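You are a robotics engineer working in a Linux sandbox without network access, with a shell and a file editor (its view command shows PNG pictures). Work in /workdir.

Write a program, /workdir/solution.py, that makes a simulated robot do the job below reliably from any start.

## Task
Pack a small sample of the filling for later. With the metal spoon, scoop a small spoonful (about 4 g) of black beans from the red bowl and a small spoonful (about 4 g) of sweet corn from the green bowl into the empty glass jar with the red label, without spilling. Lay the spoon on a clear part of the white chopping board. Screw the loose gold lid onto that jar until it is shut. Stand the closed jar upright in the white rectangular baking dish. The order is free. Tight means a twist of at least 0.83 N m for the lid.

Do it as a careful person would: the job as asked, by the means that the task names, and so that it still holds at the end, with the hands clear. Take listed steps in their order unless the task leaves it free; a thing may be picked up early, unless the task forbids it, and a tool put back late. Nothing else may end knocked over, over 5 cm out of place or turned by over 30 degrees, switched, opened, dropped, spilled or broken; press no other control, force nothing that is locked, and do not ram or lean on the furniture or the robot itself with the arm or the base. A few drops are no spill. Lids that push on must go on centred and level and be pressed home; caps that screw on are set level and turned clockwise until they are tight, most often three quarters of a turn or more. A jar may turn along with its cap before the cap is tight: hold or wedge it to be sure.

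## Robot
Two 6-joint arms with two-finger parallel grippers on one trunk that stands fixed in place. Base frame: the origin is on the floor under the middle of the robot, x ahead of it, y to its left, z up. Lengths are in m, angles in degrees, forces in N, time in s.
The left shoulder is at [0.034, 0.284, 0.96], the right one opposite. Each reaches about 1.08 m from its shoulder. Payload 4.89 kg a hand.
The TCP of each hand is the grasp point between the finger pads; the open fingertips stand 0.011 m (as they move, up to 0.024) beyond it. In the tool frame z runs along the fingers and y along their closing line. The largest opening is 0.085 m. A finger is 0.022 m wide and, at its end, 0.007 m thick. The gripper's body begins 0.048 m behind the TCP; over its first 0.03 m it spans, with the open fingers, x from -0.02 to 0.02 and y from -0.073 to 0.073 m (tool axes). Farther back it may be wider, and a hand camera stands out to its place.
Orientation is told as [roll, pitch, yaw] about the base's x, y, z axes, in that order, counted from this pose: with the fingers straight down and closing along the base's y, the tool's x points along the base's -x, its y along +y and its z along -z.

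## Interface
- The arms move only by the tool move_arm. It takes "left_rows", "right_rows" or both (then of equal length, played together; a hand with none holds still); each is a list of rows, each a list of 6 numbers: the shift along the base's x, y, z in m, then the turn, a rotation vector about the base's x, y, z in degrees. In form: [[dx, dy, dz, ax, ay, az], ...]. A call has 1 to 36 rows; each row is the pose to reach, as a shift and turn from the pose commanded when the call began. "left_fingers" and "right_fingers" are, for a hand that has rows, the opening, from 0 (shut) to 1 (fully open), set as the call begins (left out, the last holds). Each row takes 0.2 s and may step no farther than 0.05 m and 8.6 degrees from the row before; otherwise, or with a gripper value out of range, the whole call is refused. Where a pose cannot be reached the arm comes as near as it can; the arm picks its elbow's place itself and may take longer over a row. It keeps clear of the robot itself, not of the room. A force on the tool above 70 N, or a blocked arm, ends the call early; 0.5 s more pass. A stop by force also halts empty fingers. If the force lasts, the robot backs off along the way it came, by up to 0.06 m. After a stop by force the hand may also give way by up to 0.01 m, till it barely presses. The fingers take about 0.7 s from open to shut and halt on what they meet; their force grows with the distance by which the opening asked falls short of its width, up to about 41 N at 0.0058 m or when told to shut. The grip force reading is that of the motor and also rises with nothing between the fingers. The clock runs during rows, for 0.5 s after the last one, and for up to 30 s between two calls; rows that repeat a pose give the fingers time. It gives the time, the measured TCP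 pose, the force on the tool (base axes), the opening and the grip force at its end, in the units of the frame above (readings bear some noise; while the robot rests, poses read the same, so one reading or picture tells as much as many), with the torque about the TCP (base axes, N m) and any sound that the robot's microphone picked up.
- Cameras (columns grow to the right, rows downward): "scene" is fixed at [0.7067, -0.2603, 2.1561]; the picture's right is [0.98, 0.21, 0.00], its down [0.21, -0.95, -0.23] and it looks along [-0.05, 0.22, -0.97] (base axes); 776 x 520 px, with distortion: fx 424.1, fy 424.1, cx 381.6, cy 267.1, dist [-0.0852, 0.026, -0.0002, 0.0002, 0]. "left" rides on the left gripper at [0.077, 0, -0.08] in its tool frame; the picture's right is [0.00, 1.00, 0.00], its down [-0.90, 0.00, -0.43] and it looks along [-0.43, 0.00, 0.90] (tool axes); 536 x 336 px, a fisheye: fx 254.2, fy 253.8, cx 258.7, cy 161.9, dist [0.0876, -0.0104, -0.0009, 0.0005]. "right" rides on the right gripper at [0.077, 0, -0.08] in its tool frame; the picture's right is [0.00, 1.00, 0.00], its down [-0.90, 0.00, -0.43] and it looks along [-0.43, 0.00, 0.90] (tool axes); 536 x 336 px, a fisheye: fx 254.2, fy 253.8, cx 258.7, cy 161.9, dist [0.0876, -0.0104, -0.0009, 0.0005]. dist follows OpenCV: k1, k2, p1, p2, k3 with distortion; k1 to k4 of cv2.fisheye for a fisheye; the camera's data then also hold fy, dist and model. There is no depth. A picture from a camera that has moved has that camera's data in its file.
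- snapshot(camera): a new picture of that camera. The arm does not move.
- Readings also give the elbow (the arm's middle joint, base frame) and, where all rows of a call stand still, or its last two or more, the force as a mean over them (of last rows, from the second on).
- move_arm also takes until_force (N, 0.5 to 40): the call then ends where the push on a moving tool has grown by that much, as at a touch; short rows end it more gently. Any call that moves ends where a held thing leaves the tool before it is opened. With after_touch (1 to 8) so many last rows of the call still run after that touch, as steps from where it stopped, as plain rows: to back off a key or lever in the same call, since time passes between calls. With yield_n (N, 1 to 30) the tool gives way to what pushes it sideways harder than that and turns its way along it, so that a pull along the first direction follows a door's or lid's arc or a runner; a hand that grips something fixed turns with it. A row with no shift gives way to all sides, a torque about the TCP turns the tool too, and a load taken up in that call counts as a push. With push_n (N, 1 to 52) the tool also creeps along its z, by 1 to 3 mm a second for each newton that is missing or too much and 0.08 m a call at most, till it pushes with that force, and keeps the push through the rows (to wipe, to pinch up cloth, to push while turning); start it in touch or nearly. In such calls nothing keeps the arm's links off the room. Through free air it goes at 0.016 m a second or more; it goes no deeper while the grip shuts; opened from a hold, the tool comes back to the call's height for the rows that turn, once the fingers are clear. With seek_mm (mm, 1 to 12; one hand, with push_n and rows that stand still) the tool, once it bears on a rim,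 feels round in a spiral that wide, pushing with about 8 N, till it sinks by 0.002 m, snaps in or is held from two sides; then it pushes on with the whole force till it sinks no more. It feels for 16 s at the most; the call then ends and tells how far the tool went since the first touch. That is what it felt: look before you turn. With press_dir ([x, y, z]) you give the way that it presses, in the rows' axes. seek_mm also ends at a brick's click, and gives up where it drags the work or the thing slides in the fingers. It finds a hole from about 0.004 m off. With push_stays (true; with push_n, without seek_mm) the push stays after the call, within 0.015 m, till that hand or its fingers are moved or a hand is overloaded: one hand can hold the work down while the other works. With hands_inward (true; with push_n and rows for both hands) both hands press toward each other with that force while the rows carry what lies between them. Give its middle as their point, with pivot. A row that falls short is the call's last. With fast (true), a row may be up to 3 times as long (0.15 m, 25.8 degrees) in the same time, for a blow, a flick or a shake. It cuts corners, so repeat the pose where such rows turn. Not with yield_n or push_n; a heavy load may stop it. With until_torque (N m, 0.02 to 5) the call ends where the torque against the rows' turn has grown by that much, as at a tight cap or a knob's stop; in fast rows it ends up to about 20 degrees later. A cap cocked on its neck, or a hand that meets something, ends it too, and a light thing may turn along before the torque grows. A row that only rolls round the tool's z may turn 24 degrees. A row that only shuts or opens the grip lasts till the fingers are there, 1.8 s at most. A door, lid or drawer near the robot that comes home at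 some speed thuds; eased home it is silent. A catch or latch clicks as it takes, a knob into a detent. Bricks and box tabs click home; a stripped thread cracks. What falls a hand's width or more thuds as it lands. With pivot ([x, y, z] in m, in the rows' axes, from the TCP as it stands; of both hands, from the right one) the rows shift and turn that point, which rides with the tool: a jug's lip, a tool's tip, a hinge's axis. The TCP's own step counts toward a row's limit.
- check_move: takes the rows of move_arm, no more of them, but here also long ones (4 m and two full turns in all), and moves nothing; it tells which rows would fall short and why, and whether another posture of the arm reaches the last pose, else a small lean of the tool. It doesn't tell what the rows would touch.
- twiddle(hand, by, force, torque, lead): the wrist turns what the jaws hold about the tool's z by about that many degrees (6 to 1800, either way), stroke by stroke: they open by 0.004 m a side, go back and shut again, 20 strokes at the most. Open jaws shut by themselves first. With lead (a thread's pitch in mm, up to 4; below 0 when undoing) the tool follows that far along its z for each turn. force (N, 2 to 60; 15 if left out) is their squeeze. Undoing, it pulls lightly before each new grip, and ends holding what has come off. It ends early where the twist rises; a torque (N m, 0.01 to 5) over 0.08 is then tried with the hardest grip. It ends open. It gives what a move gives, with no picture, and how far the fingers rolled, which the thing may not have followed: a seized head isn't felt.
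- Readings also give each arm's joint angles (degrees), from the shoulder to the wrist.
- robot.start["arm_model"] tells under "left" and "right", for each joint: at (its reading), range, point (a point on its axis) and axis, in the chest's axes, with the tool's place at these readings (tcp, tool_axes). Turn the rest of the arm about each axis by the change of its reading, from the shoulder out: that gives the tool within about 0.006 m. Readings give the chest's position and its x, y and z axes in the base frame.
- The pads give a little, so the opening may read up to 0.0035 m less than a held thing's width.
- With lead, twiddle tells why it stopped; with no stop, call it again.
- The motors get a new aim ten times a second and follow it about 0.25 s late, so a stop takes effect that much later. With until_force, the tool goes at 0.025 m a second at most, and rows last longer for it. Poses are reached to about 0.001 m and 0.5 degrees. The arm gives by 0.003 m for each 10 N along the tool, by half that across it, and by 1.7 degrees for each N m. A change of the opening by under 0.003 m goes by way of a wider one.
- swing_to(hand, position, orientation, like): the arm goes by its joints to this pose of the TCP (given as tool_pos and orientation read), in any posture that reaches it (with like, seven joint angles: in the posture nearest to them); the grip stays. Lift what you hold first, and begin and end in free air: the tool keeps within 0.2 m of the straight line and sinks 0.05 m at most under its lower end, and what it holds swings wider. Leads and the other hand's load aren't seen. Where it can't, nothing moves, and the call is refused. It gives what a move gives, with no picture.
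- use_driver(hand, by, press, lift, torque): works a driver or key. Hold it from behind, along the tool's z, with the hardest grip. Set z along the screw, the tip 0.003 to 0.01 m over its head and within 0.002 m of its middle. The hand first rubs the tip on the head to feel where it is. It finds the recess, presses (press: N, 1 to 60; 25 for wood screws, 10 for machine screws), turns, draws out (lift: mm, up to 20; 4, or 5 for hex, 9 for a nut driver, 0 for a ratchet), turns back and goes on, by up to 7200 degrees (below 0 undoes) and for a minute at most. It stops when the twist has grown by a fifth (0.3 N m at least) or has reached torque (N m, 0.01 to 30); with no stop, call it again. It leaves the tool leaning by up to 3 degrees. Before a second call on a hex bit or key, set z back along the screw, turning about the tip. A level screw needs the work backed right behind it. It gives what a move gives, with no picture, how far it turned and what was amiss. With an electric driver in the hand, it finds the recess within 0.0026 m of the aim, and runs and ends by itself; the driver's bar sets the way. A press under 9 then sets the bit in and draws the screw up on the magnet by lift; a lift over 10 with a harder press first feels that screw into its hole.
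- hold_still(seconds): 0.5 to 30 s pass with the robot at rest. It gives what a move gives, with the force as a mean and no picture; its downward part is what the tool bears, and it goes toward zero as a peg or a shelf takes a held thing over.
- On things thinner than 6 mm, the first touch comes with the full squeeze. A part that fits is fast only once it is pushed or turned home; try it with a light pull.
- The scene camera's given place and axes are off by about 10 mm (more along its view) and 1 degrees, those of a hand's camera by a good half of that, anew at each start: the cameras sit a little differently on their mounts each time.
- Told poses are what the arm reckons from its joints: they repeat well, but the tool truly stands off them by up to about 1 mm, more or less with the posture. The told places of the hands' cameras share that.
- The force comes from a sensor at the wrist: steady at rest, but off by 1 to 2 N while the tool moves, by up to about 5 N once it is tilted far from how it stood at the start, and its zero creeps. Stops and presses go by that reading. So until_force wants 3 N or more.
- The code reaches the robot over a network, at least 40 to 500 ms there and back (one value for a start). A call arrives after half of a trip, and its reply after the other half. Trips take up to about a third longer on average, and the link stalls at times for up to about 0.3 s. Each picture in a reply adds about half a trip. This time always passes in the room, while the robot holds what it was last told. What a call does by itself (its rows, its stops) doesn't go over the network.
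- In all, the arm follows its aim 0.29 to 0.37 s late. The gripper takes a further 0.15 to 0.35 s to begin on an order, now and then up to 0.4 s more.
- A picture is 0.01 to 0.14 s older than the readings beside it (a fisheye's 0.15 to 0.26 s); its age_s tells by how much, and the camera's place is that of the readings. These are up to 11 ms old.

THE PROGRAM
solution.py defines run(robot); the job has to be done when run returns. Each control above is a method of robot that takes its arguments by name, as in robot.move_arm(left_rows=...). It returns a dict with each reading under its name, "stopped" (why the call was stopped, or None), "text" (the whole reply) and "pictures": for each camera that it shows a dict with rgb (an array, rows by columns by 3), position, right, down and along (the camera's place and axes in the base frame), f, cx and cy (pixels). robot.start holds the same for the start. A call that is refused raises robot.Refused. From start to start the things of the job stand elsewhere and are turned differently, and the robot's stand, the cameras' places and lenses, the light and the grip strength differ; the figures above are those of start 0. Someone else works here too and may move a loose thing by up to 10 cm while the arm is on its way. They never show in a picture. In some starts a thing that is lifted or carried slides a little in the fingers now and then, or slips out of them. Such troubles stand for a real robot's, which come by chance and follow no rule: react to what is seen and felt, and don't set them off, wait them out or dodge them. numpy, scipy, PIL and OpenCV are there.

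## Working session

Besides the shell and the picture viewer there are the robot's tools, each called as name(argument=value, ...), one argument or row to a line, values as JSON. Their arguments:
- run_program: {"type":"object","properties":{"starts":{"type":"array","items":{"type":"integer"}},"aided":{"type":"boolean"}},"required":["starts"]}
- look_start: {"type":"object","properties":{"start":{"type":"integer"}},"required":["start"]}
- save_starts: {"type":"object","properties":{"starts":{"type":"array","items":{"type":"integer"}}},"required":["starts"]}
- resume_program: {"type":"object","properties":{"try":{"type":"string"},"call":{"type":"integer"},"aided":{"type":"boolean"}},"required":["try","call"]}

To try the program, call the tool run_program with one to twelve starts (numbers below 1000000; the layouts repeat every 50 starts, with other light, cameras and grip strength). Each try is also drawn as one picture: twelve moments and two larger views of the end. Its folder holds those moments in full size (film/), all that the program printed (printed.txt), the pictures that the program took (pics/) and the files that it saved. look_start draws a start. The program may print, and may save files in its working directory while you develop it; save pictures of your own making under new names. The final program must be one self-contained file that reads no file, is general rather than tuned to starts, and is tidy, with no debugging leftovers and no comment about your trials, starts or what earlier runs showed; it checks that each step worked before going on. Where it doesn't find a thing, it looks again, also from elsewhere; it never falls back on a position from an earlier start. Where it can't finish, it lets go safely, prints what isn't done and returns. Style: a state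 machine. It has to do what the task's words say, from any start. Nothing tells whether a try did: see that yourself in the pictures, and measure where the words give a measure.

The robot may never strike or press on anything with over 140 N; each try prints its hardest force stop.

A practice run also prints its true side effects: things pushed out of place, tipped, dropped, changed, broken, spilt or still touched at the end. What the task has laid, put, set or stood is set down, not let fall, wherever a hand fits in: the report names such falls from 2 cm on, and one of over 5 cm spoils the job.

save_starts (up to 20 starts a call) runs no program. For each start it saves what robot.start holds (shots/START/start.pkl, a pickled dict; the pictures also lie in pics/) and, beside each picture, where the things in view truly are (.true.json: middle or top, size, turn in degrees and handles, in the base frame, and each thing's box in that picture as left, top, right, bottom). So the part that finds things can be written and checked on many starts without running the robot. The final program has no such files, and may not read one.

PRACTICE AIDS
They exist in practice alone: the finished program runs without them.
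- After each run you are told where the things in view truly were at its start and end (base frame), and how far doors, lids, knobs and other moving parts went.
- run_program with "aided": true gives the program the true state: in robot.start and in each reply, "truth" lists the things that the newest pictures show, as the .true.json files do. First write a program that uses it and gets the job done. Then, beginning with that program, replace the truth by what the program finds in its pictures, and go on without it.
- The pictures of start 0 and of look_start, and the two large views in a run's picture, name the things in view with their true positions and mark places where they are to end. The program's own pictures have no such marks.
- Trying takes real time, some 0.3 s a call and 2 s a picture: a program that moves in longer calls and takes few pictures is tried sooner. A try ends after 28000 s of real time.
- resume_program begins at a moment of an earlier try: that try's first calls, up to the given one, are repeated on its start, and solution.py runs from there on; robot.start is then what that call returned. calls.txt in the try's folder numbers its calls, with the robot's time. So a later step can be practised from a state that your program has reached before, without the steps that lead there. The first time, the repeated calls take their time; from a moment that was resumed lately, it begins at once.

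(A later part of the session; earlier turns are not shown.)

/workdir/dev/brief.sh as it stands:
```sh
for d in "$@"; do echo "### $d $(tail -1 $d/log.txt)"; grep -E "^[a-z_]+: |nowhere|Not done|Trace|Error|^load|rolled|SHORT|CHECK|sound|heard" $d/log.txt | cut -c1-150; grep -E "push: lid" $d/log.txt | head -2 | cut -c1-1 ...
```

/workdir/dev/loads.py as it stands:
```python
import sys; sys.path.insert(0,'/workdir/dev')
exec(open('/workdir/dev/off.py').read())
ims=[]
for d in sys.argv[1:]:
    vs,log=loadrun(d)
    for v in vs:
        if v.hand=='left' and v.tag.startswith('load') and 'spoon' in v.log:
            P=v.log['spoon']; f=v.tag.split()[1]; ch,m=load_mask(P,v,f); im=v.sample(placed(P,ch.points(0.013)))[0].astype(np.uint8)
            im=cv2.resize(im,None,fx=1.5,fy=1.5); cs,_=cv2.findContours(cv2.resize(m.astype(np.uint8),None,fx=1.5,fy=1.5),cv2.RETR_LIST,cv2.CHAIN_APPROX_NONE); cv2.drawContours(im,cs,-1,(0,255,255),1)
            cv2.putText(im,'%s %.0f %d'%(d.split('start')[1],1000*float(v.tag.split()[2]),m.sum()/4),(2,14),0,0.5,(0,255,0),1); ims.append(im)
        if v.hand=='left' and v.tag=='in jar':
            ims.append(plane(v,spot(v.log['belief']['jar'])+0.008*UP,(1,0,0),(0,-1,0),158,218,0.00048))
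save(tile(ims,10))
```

run_program(
  starts=[159,161,163,165,166,168,153,156],
)

```text
start 159: the program ran to its end; ended at 385 s after 146 calls; force stops 0; side effects: none; picture: runs/035_start159/film.png
truly, at the start (base frame, m): spoon middle [0.626, 0.415, 0.919], turned -90.0 degrees; bean bowl middle [0.66, 0.162, 0.947], turned -5.0 degrees; sauce jar middle [0.507, 0.096, 0.989], turned 3.0 degrees; corn bowl middle [0.62, -0.062, 0.946], turned -1.0 degrees; chopping board top [0.91, -0.22, 0.919], turned -88.0 degrees; dish top [0.926, 0.265, 0.916], turned -65.0 degrees; lid middle [0.55, -0.25, 0.917], turned -90.0 degrees
truly, at the end (base frame, m): spoon middle [0.83, -0.196, 0.928], turned 78.0 degrees; bean bowl middle [0.66, 0.162, 0.947], turned -5.0 degrees; sauce jar middle [0.907, 0.258, 0.995], turned 5.0 degrees; corn bowl middle [0.62, -0.062, 0.946], turned -1.0 degrees; chopping board top [0.91, -0.22, 0.919], turned -88.0 degrees; lid middle [0.907, 0.258, 1.07], turned 92.0 degrees; baking dish middle [0.926, 0.265, 0.94], turned -65.0 degrees; jalapeno piece middle [0.937, -0.14, 0.923], turned -90.0 degrees; jalapeno piece middle [0.928, -0.153, 0.921], turned -82.0 degrees; jalapeno piece middle [0.922, -0.156, 0.922], turned -92.0 degrees; jalapeno piece middle [0.937, -0.158, 0.924], turned -90.0 degrees; jalapeno piece middle [0.9, -0.178, 0.928], turned -99.0 degrees; jalapeno piece middle [0.908, -0.171, 0.922], turned -89.0 degrees; jalapeno piece middle [0.924, -0.176, 0.929], turned -86.0 degrees; jalapeno piece middle [0.918, -0.173, 0.923], turned -90.0 degrees; jalapeno piece middle [0.908, -0.181, 0.927], turned -87.0 degrees
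truly, parts that move: top drawer unit drawer slides from 0 (shut) to 475 (open) mm: 0 at the start, 0 to 0 on the way, 0 at the end; second drawer unit drawer slides from 0 (shut) to 475 (open) mm: 0 at the start, 0 to 0 on the way, 0 at the end; dial turns from 0 (shut) to 355 (open) degrees: 0 at the start, 0 to 0 on the way, 0 at the end
['beans in the jar', 'corn in the jar', 'jar in the dish', 'lid tight', 'spoon on the board']

start 161: the program ran to its end; ended at 400 s after 149 calls; force stops 0; side effects: none; picture: runs/035_start161/film.png
truly, at the start (base frame, m): spoon middle [0.549, 0.475, 0.919], turned 108.0 degrees; bean bowl middle [0.659, 0.207, 0.947], turned -144.0 degrees; sauce jar middle [0.683, 0.027, 0.989], turned 106.0 degrees; corn bowl middle [0.639, -0.13, 0.946], turned -103.0 degrees; chopping board top [0.96, -0.27, 0.919], turned -88.0 degrees; dish top [0.998, 0.133, 0.916], turned 3.0 degrees; lid middle [0.6, -0.3, 0.917], turned -90.0 degrees
truly, at the end (base frame, m): spoon middle [0.881, -0.23, 0.928], turned 78.0 degrees; bean bowl middle [0.659, 0.207, 0.947], turned -144.0 degrees; sauce jar middle [0.997, 0.152, 0.995], turned 45.0 degrees; corn bowl middle [0.639, -0.13, 0.946], turned -103.0 degrees; chopping board top [0.96, -0.27, 0.919], turned -88.0 degrees; dish top [0.998, 0.133, 0.916], turned 3.0 degrees
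truly, parts that move: top drawer unit drawer slides from 0 (shut) to 475 (open) mm: 0 at the start, 0 to 0 on the way, 0 at the end; dial turns from 0 (shut) to 355 (open) degrees: 0 at the start, 0 to 0 on the way, 0 at the end
['beans in the jar', 'corn in the jar', 'jar in the dish', 'lid tight', 'spoon on the board']

start 163: the program ran to its end; ended at 391 s after 152 calls; force stops 0; side effects: none; picture: runs/035_start163/film.png
truly, at the start (base frame, m): spoon middle [0.638, 0.454, 0.919], turned 85.0 degrees; bean bowl middle [0.683, 0.143, 0.947], turned -111.0 degrees; sauce jar middle [0.614, -0.008, 0.989], turned 179.0 degrees; corn bowl middle [0.678, -0.24, 0.946], turned -2.0 degrees; chopping board top [0.96, -0.32, 0.919], turned -88.0 degrees; dish top [0.89, 0.174, 0.916], turned -87.0 degrees
truly, at the end (base frame, m): spoon middle [0.879, -0.28, 0.928], turned 77.0 degrees; bean bowl middle [0.683, 0.143, 0.947], turned -111.0 degrees; sauce jar middle [0.865, 0.213, 0.995], turned 164.0 degrees; corn bowl middle [0.678, -0.24, 0.946], turned -2.0 degrees; chopping board top [0.96, -0.32, 0.919], turned -88.0 degrees; dish top [0.89, 0.174, 0.916], turned -87.0 degrees; lid middle [0.865, 0.213, 1.07], turned 76.0 degrees; baking dish middle [0.89, 0.174, 0.94], turned -87.0 degrees; jalapeno piece middle [0.987, -0.24, 0.923], turned -90.0 degrees; jalapeno piece middle [0.972, -0.256, 0.922], turned -92.0 degrees; jalapeno piece middle [0.978, -0.253, 0.921], turned -82.0 degrees; jalapeno piece middle [0.958, -0.271, 0.922], turned -89.0 degrees; jalapeno piece middle [0.987, -0.258, 0.924], turned -90.0 degrees; jalapeno piece middle [0.968, -0.273, 0.923], turned -90.0 degrees; jalapeno piece middle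 [0.974, -0.276, 0.929], turned -86.0 degrees; jalapeno piece middle [0.977, -0.27, 0.922], turned -90.0 degrees
truly, parts that move: top drawer unit drawer slides from 0 (shut) to 475 (open) mm: 0 at the start, 0 to 0 on the way, 0 at the end; dial turns from 0 (shut) to 355 (open) degrees: 0 at the start, 0 to 0 on the way, 0 at the end
['beans in the jar', 'corn in the jar', 'jar in the dish', 'lid tight', 'spoon on the board']

start 165: the program ran to its end; ended at 394 s after 158 calls; force stops 0; side effects: none; picture: runs/035_start165/film.png
truly, at the start (base frame, m): spoon middle [0.541, 0.529, 0.919], turned 106.0 degrees; bean bowl middle [0.596, 0.196, 0.947], turned 0.0 degrees; sauce jar middle [0.516, 0.043, 0.989], turned 69.0 degrees; corn bowl middle [0.599, -0.112, 0.946], turned 82.0 degrees; chopping board top [0.91, -0.27, 0.919], turned -88.0 degrees; dish top [0.95, 0.144, 0.916], turned -152.0 degrees; lid middle [0.55, -0.3, 0.917], turned -90.0 degrees
truly, at the end (base frame, m): spoon middle [0.833, -0.244, 0.928], turned 77.0 degrees; bean bowl middle [0.596, 0.196, 0.947], turned 0.0 degrees; sauce jar middle [0.941, 0.163, 0.995], turned 25.0 degrees; corn bowl middle [0.599, -0.112, 0.946], turned 82.0 degrees; chopping board top [0.91, -0.27, 0.919], turned -88.0 degrees; dish top [0.95, 0.144, 0.916], turned -152.0 degrees; lid middle [0.941, 0.163, 1.071], turned 48.0 degrees; jalapeno piece middle [0.937, -0.19, 0.923], turned -90.0 degrees; baking dish middle [0.95, 0.144, 0.94], turned -152.0 degrees; chopping board middle [0.91, -0.25, 0.914], turned -88.0 degrees; lid middle [1.235, -0.015, 1.004], turned -102.0 degrees; lid middle [1.25, -0.1, 1.004], turned -85.0 degrees; whole jalapeno middle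 [1.074, -0.309, 0.922], turned -92.0 degrees; cumin jar middle [1.235, -0.015, 0.96], turned -102.0 degrees; chilli jar middle [1.25, -0.1, 0.96], turned -85.0 degrees; mushroom piece middle [1.206, -0.261, 0.93], turned -91.0 degrees
truly, parts that move: kitchen scale tare button slides from 0 (shut) to 2 (open) mm: -0 at the start, -0 to -0 on the way, -0 at the end; top drawer unit drawer slides from 0 (shut) to 475 (open) mm: 0 at the start, 0 to 0 on the way, 0 at the end; second drawer unit drawer slides from 0 (shut) to 475 (open) mm: 0 at the start, 0 to 0 on the way, 0 at the end; dial turns from 0 (shut) to 355 (open) degrees: 0 at the start, 0 to 0 on the way, 0 at the end
['beans in the jar', 'corn in the jar', 'jar in the dish', 'lid tight', 'spoon on the board']

start 166: the program ran to its end; ended at 476 s after 189 calls; force stops 0; side effects: something was spilt; picture: runs/035_start166/film.png
truly, at the start (base frame, m): spoon middle [0.707, 0.315, 0.919], turned -89.0 degrees; bean bowl middle [0.575, 0.284, 0.947], turned -38.0 degrees; sauce jar middle [0.749, -0.057, 0.989], turned 140.0 degrees; corn bowl middle [0.559, -0.177, 0.946], turned -122.0 degrees; chopping board top [0.96, -0.32, 0.919], turned -88.0 degrees; dish top [0.939, 0.179, 0.916], turned -93.0 degrees
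truly, at the end (base frame, m): spoon middle [0.882, -0.296, 0.928], turned 77.0 degrees; bean bowl middle [0.575, 0.284, 0.947], turned -38.0 degrees; sauce jar middle [0.915, 0.182, 0.995], turned 141.0 degrees; corn bowl middle [0.559, -0.177, 0.946], turned -122.0 degrees; chopping board top [0.96, -0.32, 0.919], turned -88.0 degrees; lid middle [0.915, 0.182, 1.071], turned 112.0 degrees; baking dish middle [0.939, 0.179, 0.94], turned -93.0 degrees; jalapeno piece middle [0.987, -0.24, 0.923], turned -90.0 degrees; jalapeno piece middle [0.987, -0.258, 0.924], turned -90.0 degrees; chopping board middle [0.96, -0.3, 0.914], turned -88.0 degrees; lid middle [1.285, -0.065, 1.004], turned -102.0 degrees; cumin jar middle [1.285, -0.065, 0.96], turned -102.0 degrees
truly, parts that move: top drawer unit drawer slides from 0 (shut) to 475 (open) mm: 0 at the start, 0 to 0 on the way, 0 at the end; dial turns from 0 (shut) to 355 (open) degrees: 0 at the start, 0 to 0 on the way, 0 at the end
['beans in the jar', 'corn in the jar', 'jar in the dish', 'lid tight', 'spoon on the board']

start 168: the program ran to its end; ended at 516 s after 211 calls; force stops 0; side effects: none; picture: runs/035_start168/film.png
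truly, at the start (base frame, m): spoon middle [0.562, 0.578, 0.919], turned -108.0 degrees; bean bowl middle [0.537, 0.319, 0.947], turned 44.0 degrees; sauce jar middle [0.664, 0.045, 0.989], turned -4.0 degrees; corn bowl middle [0.568, -0.092, 0.946], turned 119.0 degrees; chopping board top [0.91, -0.22, 0.919], turned -88.0 degrees; dish top [0.875, 0.242, 0.916], turned -176.0 degrees; lid middle [0.55, -0.25, 0.917], turned -90.0 degrees
truly, at the end (base frame, m): spoon middle [0.854, -0.164, 0.928], turned 62.0 degrees; bean bowl middle [0.537, 0.319, 0.947], turned 44.0 degrees; sauce jar middle [0.876, 0.261, 0.995], turned -85.0 degrees; corn bowl middle [0.568, -0.092, 0.946], turned 119.0 degrees; chopping board top [0.91, -0.22, 0.919], turned -88.0 degrees; dish top [0.875, 0.242, 0.916], turned -176.0 degrees; lid middle [0.876, 0.261, 1.07], turned 19.0 degrees; baking dish middle [0.875, 0.242, 0.94], turned -176.0 degrees; jalapeno piece middle [0.937, -0.14, 0.923], turned -90.0 degrees; jalapeno piece middle [0.922, -0.156, 0.922], turned -92.0 degrees; jalapeno piece middle [0.9, -0.178, 0.928], turned -99.0 degrees; jalapeno piece middle [0.937, -0.158, 0.924], turned -90.0 degrees; jalapeno piece middle [0.908, -0.171, 0.922], turned -89.0 degrees; jalapeno piece middle [0.924, -0.176, 0.929], turned -86.0 degrees; jalapeno piece middle [0.908, -0.181, 0.927], turned -87.0 degrees; jalapeno piece middle [0.918, -0.173, 0.923], turned -90.0 degrees
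truly, parts that move: top drawer unit drawer slides from 0 (shut) to 475 (open) mm: 0 at the start, 0 to 0 on the way, 0 at the end; gas range front left knob turns from 0 (shut) to 160 (open) degrees: 0 at the start, 0 to 0 on the way, 0 at the end; dial turns from 0 (shut) to 355 (open) degrees: 0 at the start, 0 to 0 on the way, 0 at the end
['beans in the jar', 'corn in the jar', 'jar in the dish', 'lid tight', 'spoon on the board']

start 153: the program ran to its end; ended at 383 s after 151 calls; force stops 0; side effects: none; picture: runs/035_start153/film.png
truly, at the start (base frame, m): spoon middle [0.573, 0.405, 0.919], turned 3.0 degrees; bean bowl middle [0.551, 0.199, 0.947], turned 18.0 degrees; sauce jar middle [0.576, 0.054, 0.989], turned 47.0 degrees; corn bowl middle [0.674, -0.201, 0.946], turned 29.0 degrees; chopping board top [0.91, -0.27, 0.919], turned -88.0 degrees; dish top [0.944, 0.211, 0.916], turned -158.0 degrees; lid middle [0.55, -0.3, 0.917], turned -90.0 degrees
truly, at the end (base frame, m): spoon middle [0.83, -0.231, 0.928], turned 78.0 degrees; bean bowl middle [0.551, 0.199, 0.947], turned 18.0 degrees; sauce jar middle [0.933, 0.231, 0.995], turned -10.0 degrees; corn bowl middle [0.674, -0.201, 0.946], turned 29.0 degrees; chopping board top [0.91, -0.27, 0.919], turned -88.0 degrees; dish top [0.944, 0.211, 0.916], turned -158.0 degrees
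truly, parts that move: dial turns from 0 (shut) to 355 (open) degrees: 0 at the start, 0 to 0 on the way, 0 at the end
['beans in the jar', 'corn in the jar', 'jar in the dish', 'lid tight', 'spoon on the board']

start 156: the program ran to its end; ended at 465 s after 176 calls; force stops 0; side effects: none; picture: runs/035_start156/film.png
truly, at the start (base frame, m): spoon middle [0.49, 0.508, 0.919], turned -98.0 degrees; bean bowl middle [0.63, 0.125, 0.947], turned 178.0 degrees; sauce jar middle [0.478, 0.172, 0.989], turned 178.0 degrees; corn bowl middle [0.625, -0.083, 0.946], turned 65.0 degrees; chopping board top [0.91, -0.22, 0.919], turned -88.0 degrees; dish top [0.924, 0.213, 0.916], turned -152.0 degrees; lid middle [0.55, -0.25, 0.917], turned -90.0 degrees
truly, at the end (base frame, m): spoon middle [0.832, -0.196, 0.928], turned 77.0 degrees; bean bowl middle [0.63, 0.125, 0.947], turned 178.0 degrees; sauce jar middle [0.914, 0.232, 0.995], turned 126.0 degrees; corn bowl middle [0.625, -0.083, 0.946], turned 65.0 degrees; chopping board top [0.91, -0.22, 0.919], turned -88.0 degrees; dish top [0.924, 0.213, 0.916], turned -152.0 degrees; lid middle [0.914, 0.232, 1.07], turned 38.0 degrees; jalapeno piece middle [0.937, -0.14, 0.923], turned -90.0 degrees; jalapeno piece middle [0.928, -0.153, 0.921], turned -82.0 degrees; jalapeno piece middle [0.922, -0.157, 0.922], turned -92.0 degrees; jalapeno piece middle [0.937, -0.159, 0.924], turned -90.0 degrees; jalapeno piece middle [0.9, -0.178, 0.928], turned -99.0 degrees; jalapeno piece middle [0.908, -0.171, 0.922], turned -89.0 degrees; jalapeno piece middle [0.924, -0.176, 0.929], turned -86.0 degrees; baking dish middle [0.924, 0.213, 0.94], turned -152.0 degrees; jalapeno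 piece middle [0.927, -0.17, 0.922], turned -90.0 degrees
truly, parts that move: top drawer unit drawer slides from 0 (shut) to 475 (open) mm: 0 at the start, 0 to 0 on the way, 0 at the end; second drawer unit drawer slides from 0 (shut) to 475 (open) mm: 0 at the start, 0 to 0 on the way, 0 at the end; gas range front left knob turns from 0 (shut) to 160 (open) degrees: 0 at the start, 0 to 0 on the way, 0 at the end; dial turns from 0 (shut) to 355 (open) degrees: 0 at the start, 0 to 0 on the way, 0 at the end
['beans in the jar', 'corn in the jar', 'jar in the dish', 'lid tight', 'spoon on the board']
```

```bash
cd /workdir; sh dev/brief.sh runs/035_* | grep -v -E "^load (bean|corn|jar)|CHECK every|push: "; python3 dev/injar.py runs/035_*;  grep -E "^load|^== |^[a-z_]+: |refit" runs/035_start166/log.txt | cut -c1-130
```

```text
### runs/035_start153 end t=383
load IN JAR black 4.03 g
load IN JAR yellow 3.80 g
  282 SHORT right miss [-1. -1. -4.] at [0.5763, 0.0542, 1.0777] [-1.0, 0.1, -0.5] q [31.8, 28.0, 0.0, 64.1, 91.5, 90.8, 32.3] ["right joints allow a 
  rolled 75.0 3 gaps 0.0744 0.0741
survey pick_spoon pass_spoon scoop pour scoop pour lay_spoon hold_jar pick_lid set_lid tighten grip_jar carry_jar 
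### runs/035_start156 end t=465
load IN JAR black 4.61 g
load IN JAR yellow 5.03 g
  rolled 62.0 3 gaps 0.0731 0.0738
survey pick_spoon pass_spoon scoop pour scoop pass_back pass_spoon scoop pour lay_spoon hold_jar pick_lid set_lid tighten grip_jar carry_jar 
### runs/035_start159 end t=385
load IN JAR black 4.30 g
load IN JAR yellow 6.19 g
  rolled 61.0 3 gaps 0.0731 0.0734
survey pick_spoon pass_spoon scoop pour scoop pour lay_spoon hold_jar pick_lid set_lid tighten grip_jar carry_jar 
### runs/035_start161 end t=400
load IN JAR black 5.70 g
load IN JAR yellow 3.24 g
  296 SHORT right miss [-0.  2. -3.] at [0.6836, 0.027, 1.1174] [0.0, 0.3, -0.1] q [25.5, 39.7, 0.0, 39.6, 79.0, 89.9, 25.6] ["right joints allow a tu
  rolled 79.0 3 gaps 0.0731 0.0751
survey pick_spoon pass_spoon scoop pour scoop pour lay_spoon hold_jar pick_lid set_lid tighten grip_jar carry_jar 
### runs/035_start163 end t=391
load IN JAR black 5.76 g
load IN JAR yellow 4.36 g
  295 SHORT right miss [-0. -0. -3.] at [0.615, -0.0087, 1.0773] [-0.5, 0.1, -0.4] q [25.5, 26.2, 0.0, 66.9, 92.8, 90.4, 25.9] ["right joints allow a 
  rolled 77.0 3 gaps 0.0732 0.074
survey pick_spoon pass_spoon scoop pour scoop pour lay_spoon hold_jar pick_lid set_lid tighten grip_jar carry_jar 
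### runs/035_start165 end t=394
pick_spoon: the spoon is not squarely between the fingers
load IN JAR black 4.85 g
load IN JAR yellow 5.49 g
  297 SHORT right miss [-1. -1. -4.] at [0.5153, 0.0422, 1.0774] [-0.8, 0.1, 0.0] q [33.7, 20.3, 0.0, 75.4, 95.1, 90.6, 33.8] ["right joints allow a t
  rolled 76.0 3 gaps 0.0732 0.0736
survey pick_spoon recover pick_spoon pass_spoon scoop pour scoop pour lay_spoon hold_jar pick_lid set_lid tighten grip_jar carry_jar 
### runs/035_start166 end t=476
load IN JAR black 3.51 g
load IN JAR black 5.22 g
load IN JAR yellow 3.18 g
  386 SHORT right miss [ 3.  4. -2.] at [0.7569, -0.0469, 1.0794] [0.4, -0.4, -0.2] q [18.3, 42.6, 0.0, 40.5, 83.5, 89.8, 18.6] ["right joints allow a
  rolled 83.0 3 gaps 0.0752 0.0744
survey pick_spoon pass_spoon scoop pour scoop pass_back pass_spoon scoop pour scoop pour lay_spoon hold_jar pick_lid set_lid tighten grip_jar carry_jar 
### runs/035_start168 end t=516
pass_spoon: the right hand has missed the spoon's handle
load IN JAR black 3.09 g
load IN JAR black 3.55 g
load IN JAR yellow 3.87 g
  429 SHORT right miss [-0. -3. -3.] at [0.6627, 0.0406, 1.079] [-0.7, 0.0, -0.3] q [27.4, 37.2, 0.0, 49.3, 86.3, 90.7, 27.7] ["right joints allow a t
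  rolled 78.0 3 gaps 0.0732 0.0749
survey pick_spoon pass_spoon recover pass_spoon scoop scoop pour scoop scoop pass_back pass_spoon scoop pour scoop pour lay_spoon hold_jar pick_lid set_lid tighten grip_jar carry_jar 
== survey t=0 call=0
== pick_spoon t=37 call=18
== pass_spoon t=68 call=24
  80 refit roll -0 0.89 views [11, 12] shift [ 2.5 -0.4 -0. ] turn [-0.   0.7 -2. ] 
== scoop t=89 call=32
  98 refit roll -1 0.87 views [13, 14] shift [ 0.5 -1.  -1. ] turn [-1.3 -1.1  0.5] 
load bean bowl black depth 0.0050 -> 0.09 g (48)
  107 refit roll -3 0.95 views [15, 16] shift [ 0.5 -0.3  0.3] turn [-1.5 -0.4 -0.2] 
load bean bowl black depth 0.0050 -> 4.38 g (627)
== pour t=107 call=40
  117 refit roll 2 0.99 views [17, 18] shift [ -6.5   2.1 -12.8] turn [4.5 9.6 0.4] 
load jar black depth 0.0050 -> 1.95 g (365)
  129 refit roll -0 0.96 views [19, 20] shift [ 1.6 -0.2 -0.9] turn [-1.5 -0.  -0.3] 
load jar black depth 0.0050 -> 0.01 g (8)
load IN JAR black 3.51 g
== scoop t=134 call=51
== pass_back t=134 call=51
  144 refit roll 3 0.88 views [22, 23] shift [-2.5  0.  -0.5] turn [ 3.   2.4 -0.5] 
== pass_spoon t=154 call=59
  157 refit roll 0 0.78 views [24, 25] shift [-0.5 -1.  -2. ] turn [ 0.  -1.   0.7] 
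== scoop t=166 call=67
  176 refit roll -3 0.86 views [26, 27] shift [ 0.5  0.1 -0.2] turn [-2.9 -0.4  0. ] 
load bean bowl black depth 0.0050 -> 0.05 g (33)
  186 refit roll -1 0.91 views [28, 29] shift [ 1.  0. -1.] turn [ 1.5 -0.7  0. ] 
load bean bowl black depth 0.0050 -> 1.13 g (254)
== pour t=186 call=76
  195 refit roll -2 0.96 views [30, 31] shift [-0.5  0.7  2.7] turn [-0.   2.4 -0.5] 
load jar black depth 0.0050 -> 0.91 g (220)
  207 refit roll -2 0.89 views [32, 33] shift [0. 0. 0.] turn [-0.   0.4 -0.2] 
load jar black depth 0.0050 -> 0.00 g (0)
load IN JAR black 5.22 g
== scoop t=212 call=87
  218 refit roll -3 0.72 views [35, 36] shift [1.5 0.1 2. ] turn [-1.5  1.1  1.2] 
load corn bowl yellow depth 0.0050 -> 0.01 g (11)
  228 refit roll -0 0.93 views [37, 38] shift [-1.  -0.1  0. ] turn [ 3.   1.4 -0.2] 
load corn bowl yellow depth 0.0050 -> 2.61 g (481)
  237 refit roll -0 0.93 views [39, 40] shift [0.  0.7 0. ] turn [-0.  0.  0.] 
load corn bowl yellow depth 0.0060 -> 1.90 g (389)
  247 refit roll -2 0.92 views [41, 42] shift [ 0.  -0.2  0.3] turn [-1.5  0.7 -0.1] 
load corn bowl yellow depth 0.0074 -> 2.75 g (498)
  256 refit roll -0 0.89 views [43, 44] shift [-1.6 -0.1 -4.4] turn [1.5 4.6 0.1] 
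load corn bowl yellow depth 0.0083 -> 3.57 g (593)
== pour t=256 call=107
  267 refit roll -1 0.91 views [45, 46] shift [-0.5 -0.3 -2. ] turn [-1.5 -2.4 -0. ] 
load jar yellow depth 0.0083 -> 2.89 g (514)
  279 refit roll -2 0.88 views [47, 48] shift [ 0.9  0.  -1.6] turn [-0.  -1.4  0.1] 
load jar yellow depth 0.0083 -> 0.00 g (0)
load IN JAR yellow 3.18 g
== lay_spoon t=284 call=118
  301 refit roll 0 1.16 views [51, 52] shift [-0.6 -0.3 -7.1] turn [ 1.5 -1.   0. ] 
== hold_jar t=316 call=133
== pick_lid t=331 call=139
== set_lid t=344 call=145
== tighten t=381 call=153
== grip_jar t=415 call=162
== carry_jar t=437 call=172
```

View /tmp/a.png

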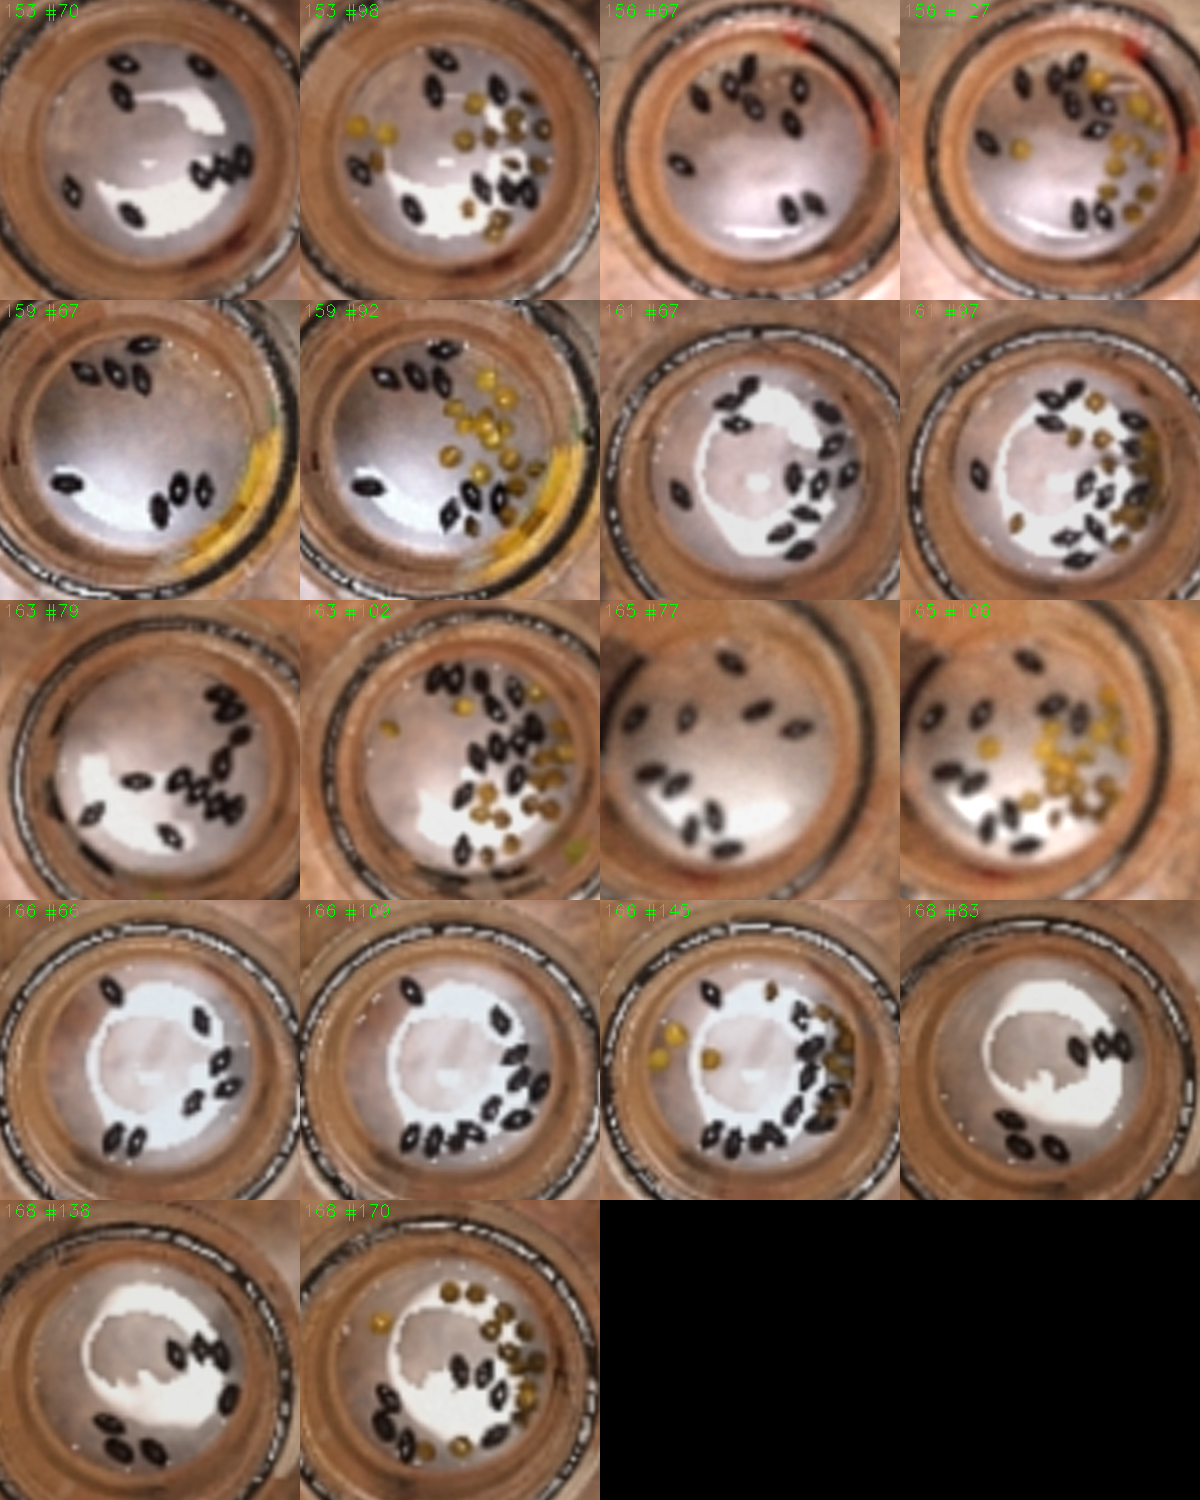

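```bash
cd /workdir; grep -B6 -A8 -E "^pick_spoon: " runs/035_start165/log.txt | cut -c1-150; grep -B5 -A8 -E "^pass_spoon: " runs/035_start168/log.txt | cut -c1-150; grep -E "pass_spoon|recover" runs/035_start168/trace.txt | head -12 | cut -c1-260;  grep -h refit runs/035_start168/log.txt runs/035_start156/log.txt | awk '{printf "%s ", $0; print ""}' | sed -E 's/ +/ /g; s/views \[[^]]*\] //' | cut -c1-90 | awk 'NR<=70' | paste - - | column -t -s$'\t'; python3 dev/loads.py runs/035_start166 runs/035_start161 runs/035_start163 runs/035_start168
```

```text
  36 locate corn bowl True views [8, 9] best 1.37 rest 1.37 0.55 0.55 [ 0.5995 -0.1117] 0  lie [0]
  36 locate jar True views [8, 9] best 0.98 rest 0.98 0.33 0.31 [0.5168 0.0443] 0  lie [0]
  36 locate lid True views [8, 9] best 0.97 rest 0.97 0.42 0.34 [ 0.5492 -0.2997] 0  lie [0]
  36 locate spoon True views [8, 9] best 1.08 rest 1.08 1.05 1.05 [0.5414 0.5327] 106  lie [0]
== pick_spoon t=36 call=18
  55 locate spoon True views [10] best 1.22 rest 1.22 1.22 1.08 [0.5419 0.5313] 106  lie [0]
pick_spoon: the spoon is not squarely between the fingers
== recover t=61 call=23
  68 locate spoon True views [11] best 1.27 rest 1.27 1.21 1.21 [0.6169 0.5412] 106  lie [2]
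== pick_spoon t=68 call=27
  72 locate spoon True views [12] best 1.21 rest 1.21 1.21 1.10 [0.6173 0.5436] 106  lie [2]
== pass_spoon t=81 call=33
  89 refit roll -16 0.75 views [13, 14] shift [ 0.  -0.4 -2.5] turn [-0.1 -1.  -2.7] 
== scoop t=98 call=41
  108 refit roll 0 0.84 views [15, 16] shift [-0.  -0.4 -0.5] turn [-0.1  0.3 -0. ] 
  35 locate spoon True views [8, 9] best 0.91 rest 0.91 0.90 0.90 [0.5627 0.5782] -108  lie [0]
== pick_spoon t=35 call=18
  57 locate spoon True views [10] best 1.11 rest 1.10 1.10 0.96 [0.563  0.5773] -108  lie [0]
== pass_spoon t=65 call=24
  76 refit roll 0 0.68 views [11, 12] shift [-1.9 -0.7 -9. ] turn [ 0.   0.  -1.5] 
pass_spoon: the right hand has missed the spoon's handle
== recover t=81 call=30
== pass_spoon t=84 call=32
  88 refit roll 0 0.68 views [13, 14] shift [0.  0.7 2.5] turn [ 0.   2.8 -0.5] 
== scoop t=96 call=40
  108 refit roll 2 0.81 views [15, 16] shift [ 1.  -0.8 -0.5] turn [1.3 0.4 0.5] 
  108 locate bean bowl True views [15, 16] best 1.21 rest 1.21 1.21 0.31 [0.5382 0.3195] 0  lie [0]
load bean bowl black depth 0.0050 -> 0.00 g (0)
  CHECK every row is in reach ['stopped', 'text', 'every row is in reach', 'pictures']
25 70.5 pass_spoon left 22 row [  -0.0137   -0.4704    0.069    -2.24    -20.2895 -156.2579] {} -> [0.5494, 0.1065, 1.0347] [-0.1, -14.9, -85.2] F [0.6, 1.3, 0.5] [-0.11, 0.1, -0.04] gap 0.0076 43.5 
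26 76.4 pass_spoon right 26 row [ -0.0597   0.2152  -0.1043   7.8098 -58.0604 165.277 ] {'right_fingers': 0.47058823529411764} -> [0.5608, -0.0254, 1.0655] [-0.2, 57.0, -85.4] F [2.4, 2.8, -1.6] [0.0, 0.16, 0.3] gap 0.0395 0.0 
29 79.7 pass_spoon right 7 row [-0.005   0.038  -0.035   0.1392 -0.483  -1.4179] {} -> [0.555, 0.0129, 1.0303] [0.7, 57.2, -85.7] F [2.4, 3.0, -1.3] [-0.04, 0.16, 0.29] gap 0.0395 0.0 
30 81.1 pass_spoon right 1 row [0. 0. 0. 0. 0. 0.] {'right_fingers': 0.0} -> [0.5552, 0.0127, 1.0304] [0.6, 57.2, -85.8] F [1.8, 2.5, -1.9] [0.07, 0.12, 0.21] gap 0.0 35.5 
31 82.4 recover right 1 row [0. 0. 0. 0. 0. 0.] {'right_fingers': 0.3529411764705882} -> [0.5552, 0.0128, 1.0304] [0.6, 57.2, -85.8] F [1.8, 2.8, -1.8] [0.04, 0.12, 0.21] gap 0.03 0.0 
32 84.3 recover right 6 row [ 0.0038 -0.0629  0.0406 -0.     -0.      0.    ] {} -> [0.5592, -0.0502, 1.0714] [0.6, 57.2, -85.9] F [2.3, 3.5, -1.9] [-0.01, 0.16, 0.28] gap 0.03 0.0 
33 86.2 pass_spoon left 5 row [  0.0034   0.0035   0.0084  -0.0487   0.3966 -23.3499] {} -> [0.5529, 0.1094, 1.0434] [-0.5, -14.8, -108.5] F [-0.5, 0.8, 0.3] [-0.07, -0.06, 0.01] gap 0.0076 43.3 
34 88.0 pass_spoon right 5 row [ -0.0526   0.031   -0.0055   0.0524   0.428  -23.6743] {'right_fingers': 0.47058823529411764} -> [0.5068, -0.0193, 1.0651] [-0.1, 57.1, -110.3] F [2.8, 2.5, -0.8] [-0.04, 0.14, 0.21] gap 0.0401 0.0 
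37 91.1 pass_spoon right 7 row [ 0.0136  0.0424 -0.0198 -2.5672  0.8667 -0.3446] {} -> [0.5207, 0.0234, 1.0454] [0.2, 54.7, -110.1] F [2.0, 1.9, -0.1] [-0.09, 0.13, 0.13] gap 0.0401 0.1 
38 92.6 pass_spoon right 1 row [0. 0. 0. 0. 0. 0.] {'right_fingers': 0.0} -> [0.5209, 0.0233, 1.0454] [0.1, 54.7, -110.1] F [3.1, 2.1, -0.7] [-0.07, 0.16, 0.14] gap 0.012 43.5 
39 94.7 pass_spoon left 1 row [0. 0. 0. 0. 0. 0.] {'left_fingers': 1.0} -> [0.553, 0.1098, 1.0434] [-0.4, -14.8, -108.5] F [-0.4, 0.6, 0.9] [-0.04, -0.05, 0.02] gap 0.0851 0.0 
40 96.5 pass_spoon left 6 row [ 0.0061  0.0168  0.0677 -0.      0.     -0.    ] {} -> [0.5588, 0.1267, 1.1109] [-0.4, -14.8, -108.4] F [-0.1, 1.1, 0.3] [-0.13, -0.02, 0.03] gap 0.0851 0.0 bash: column: command not found
```

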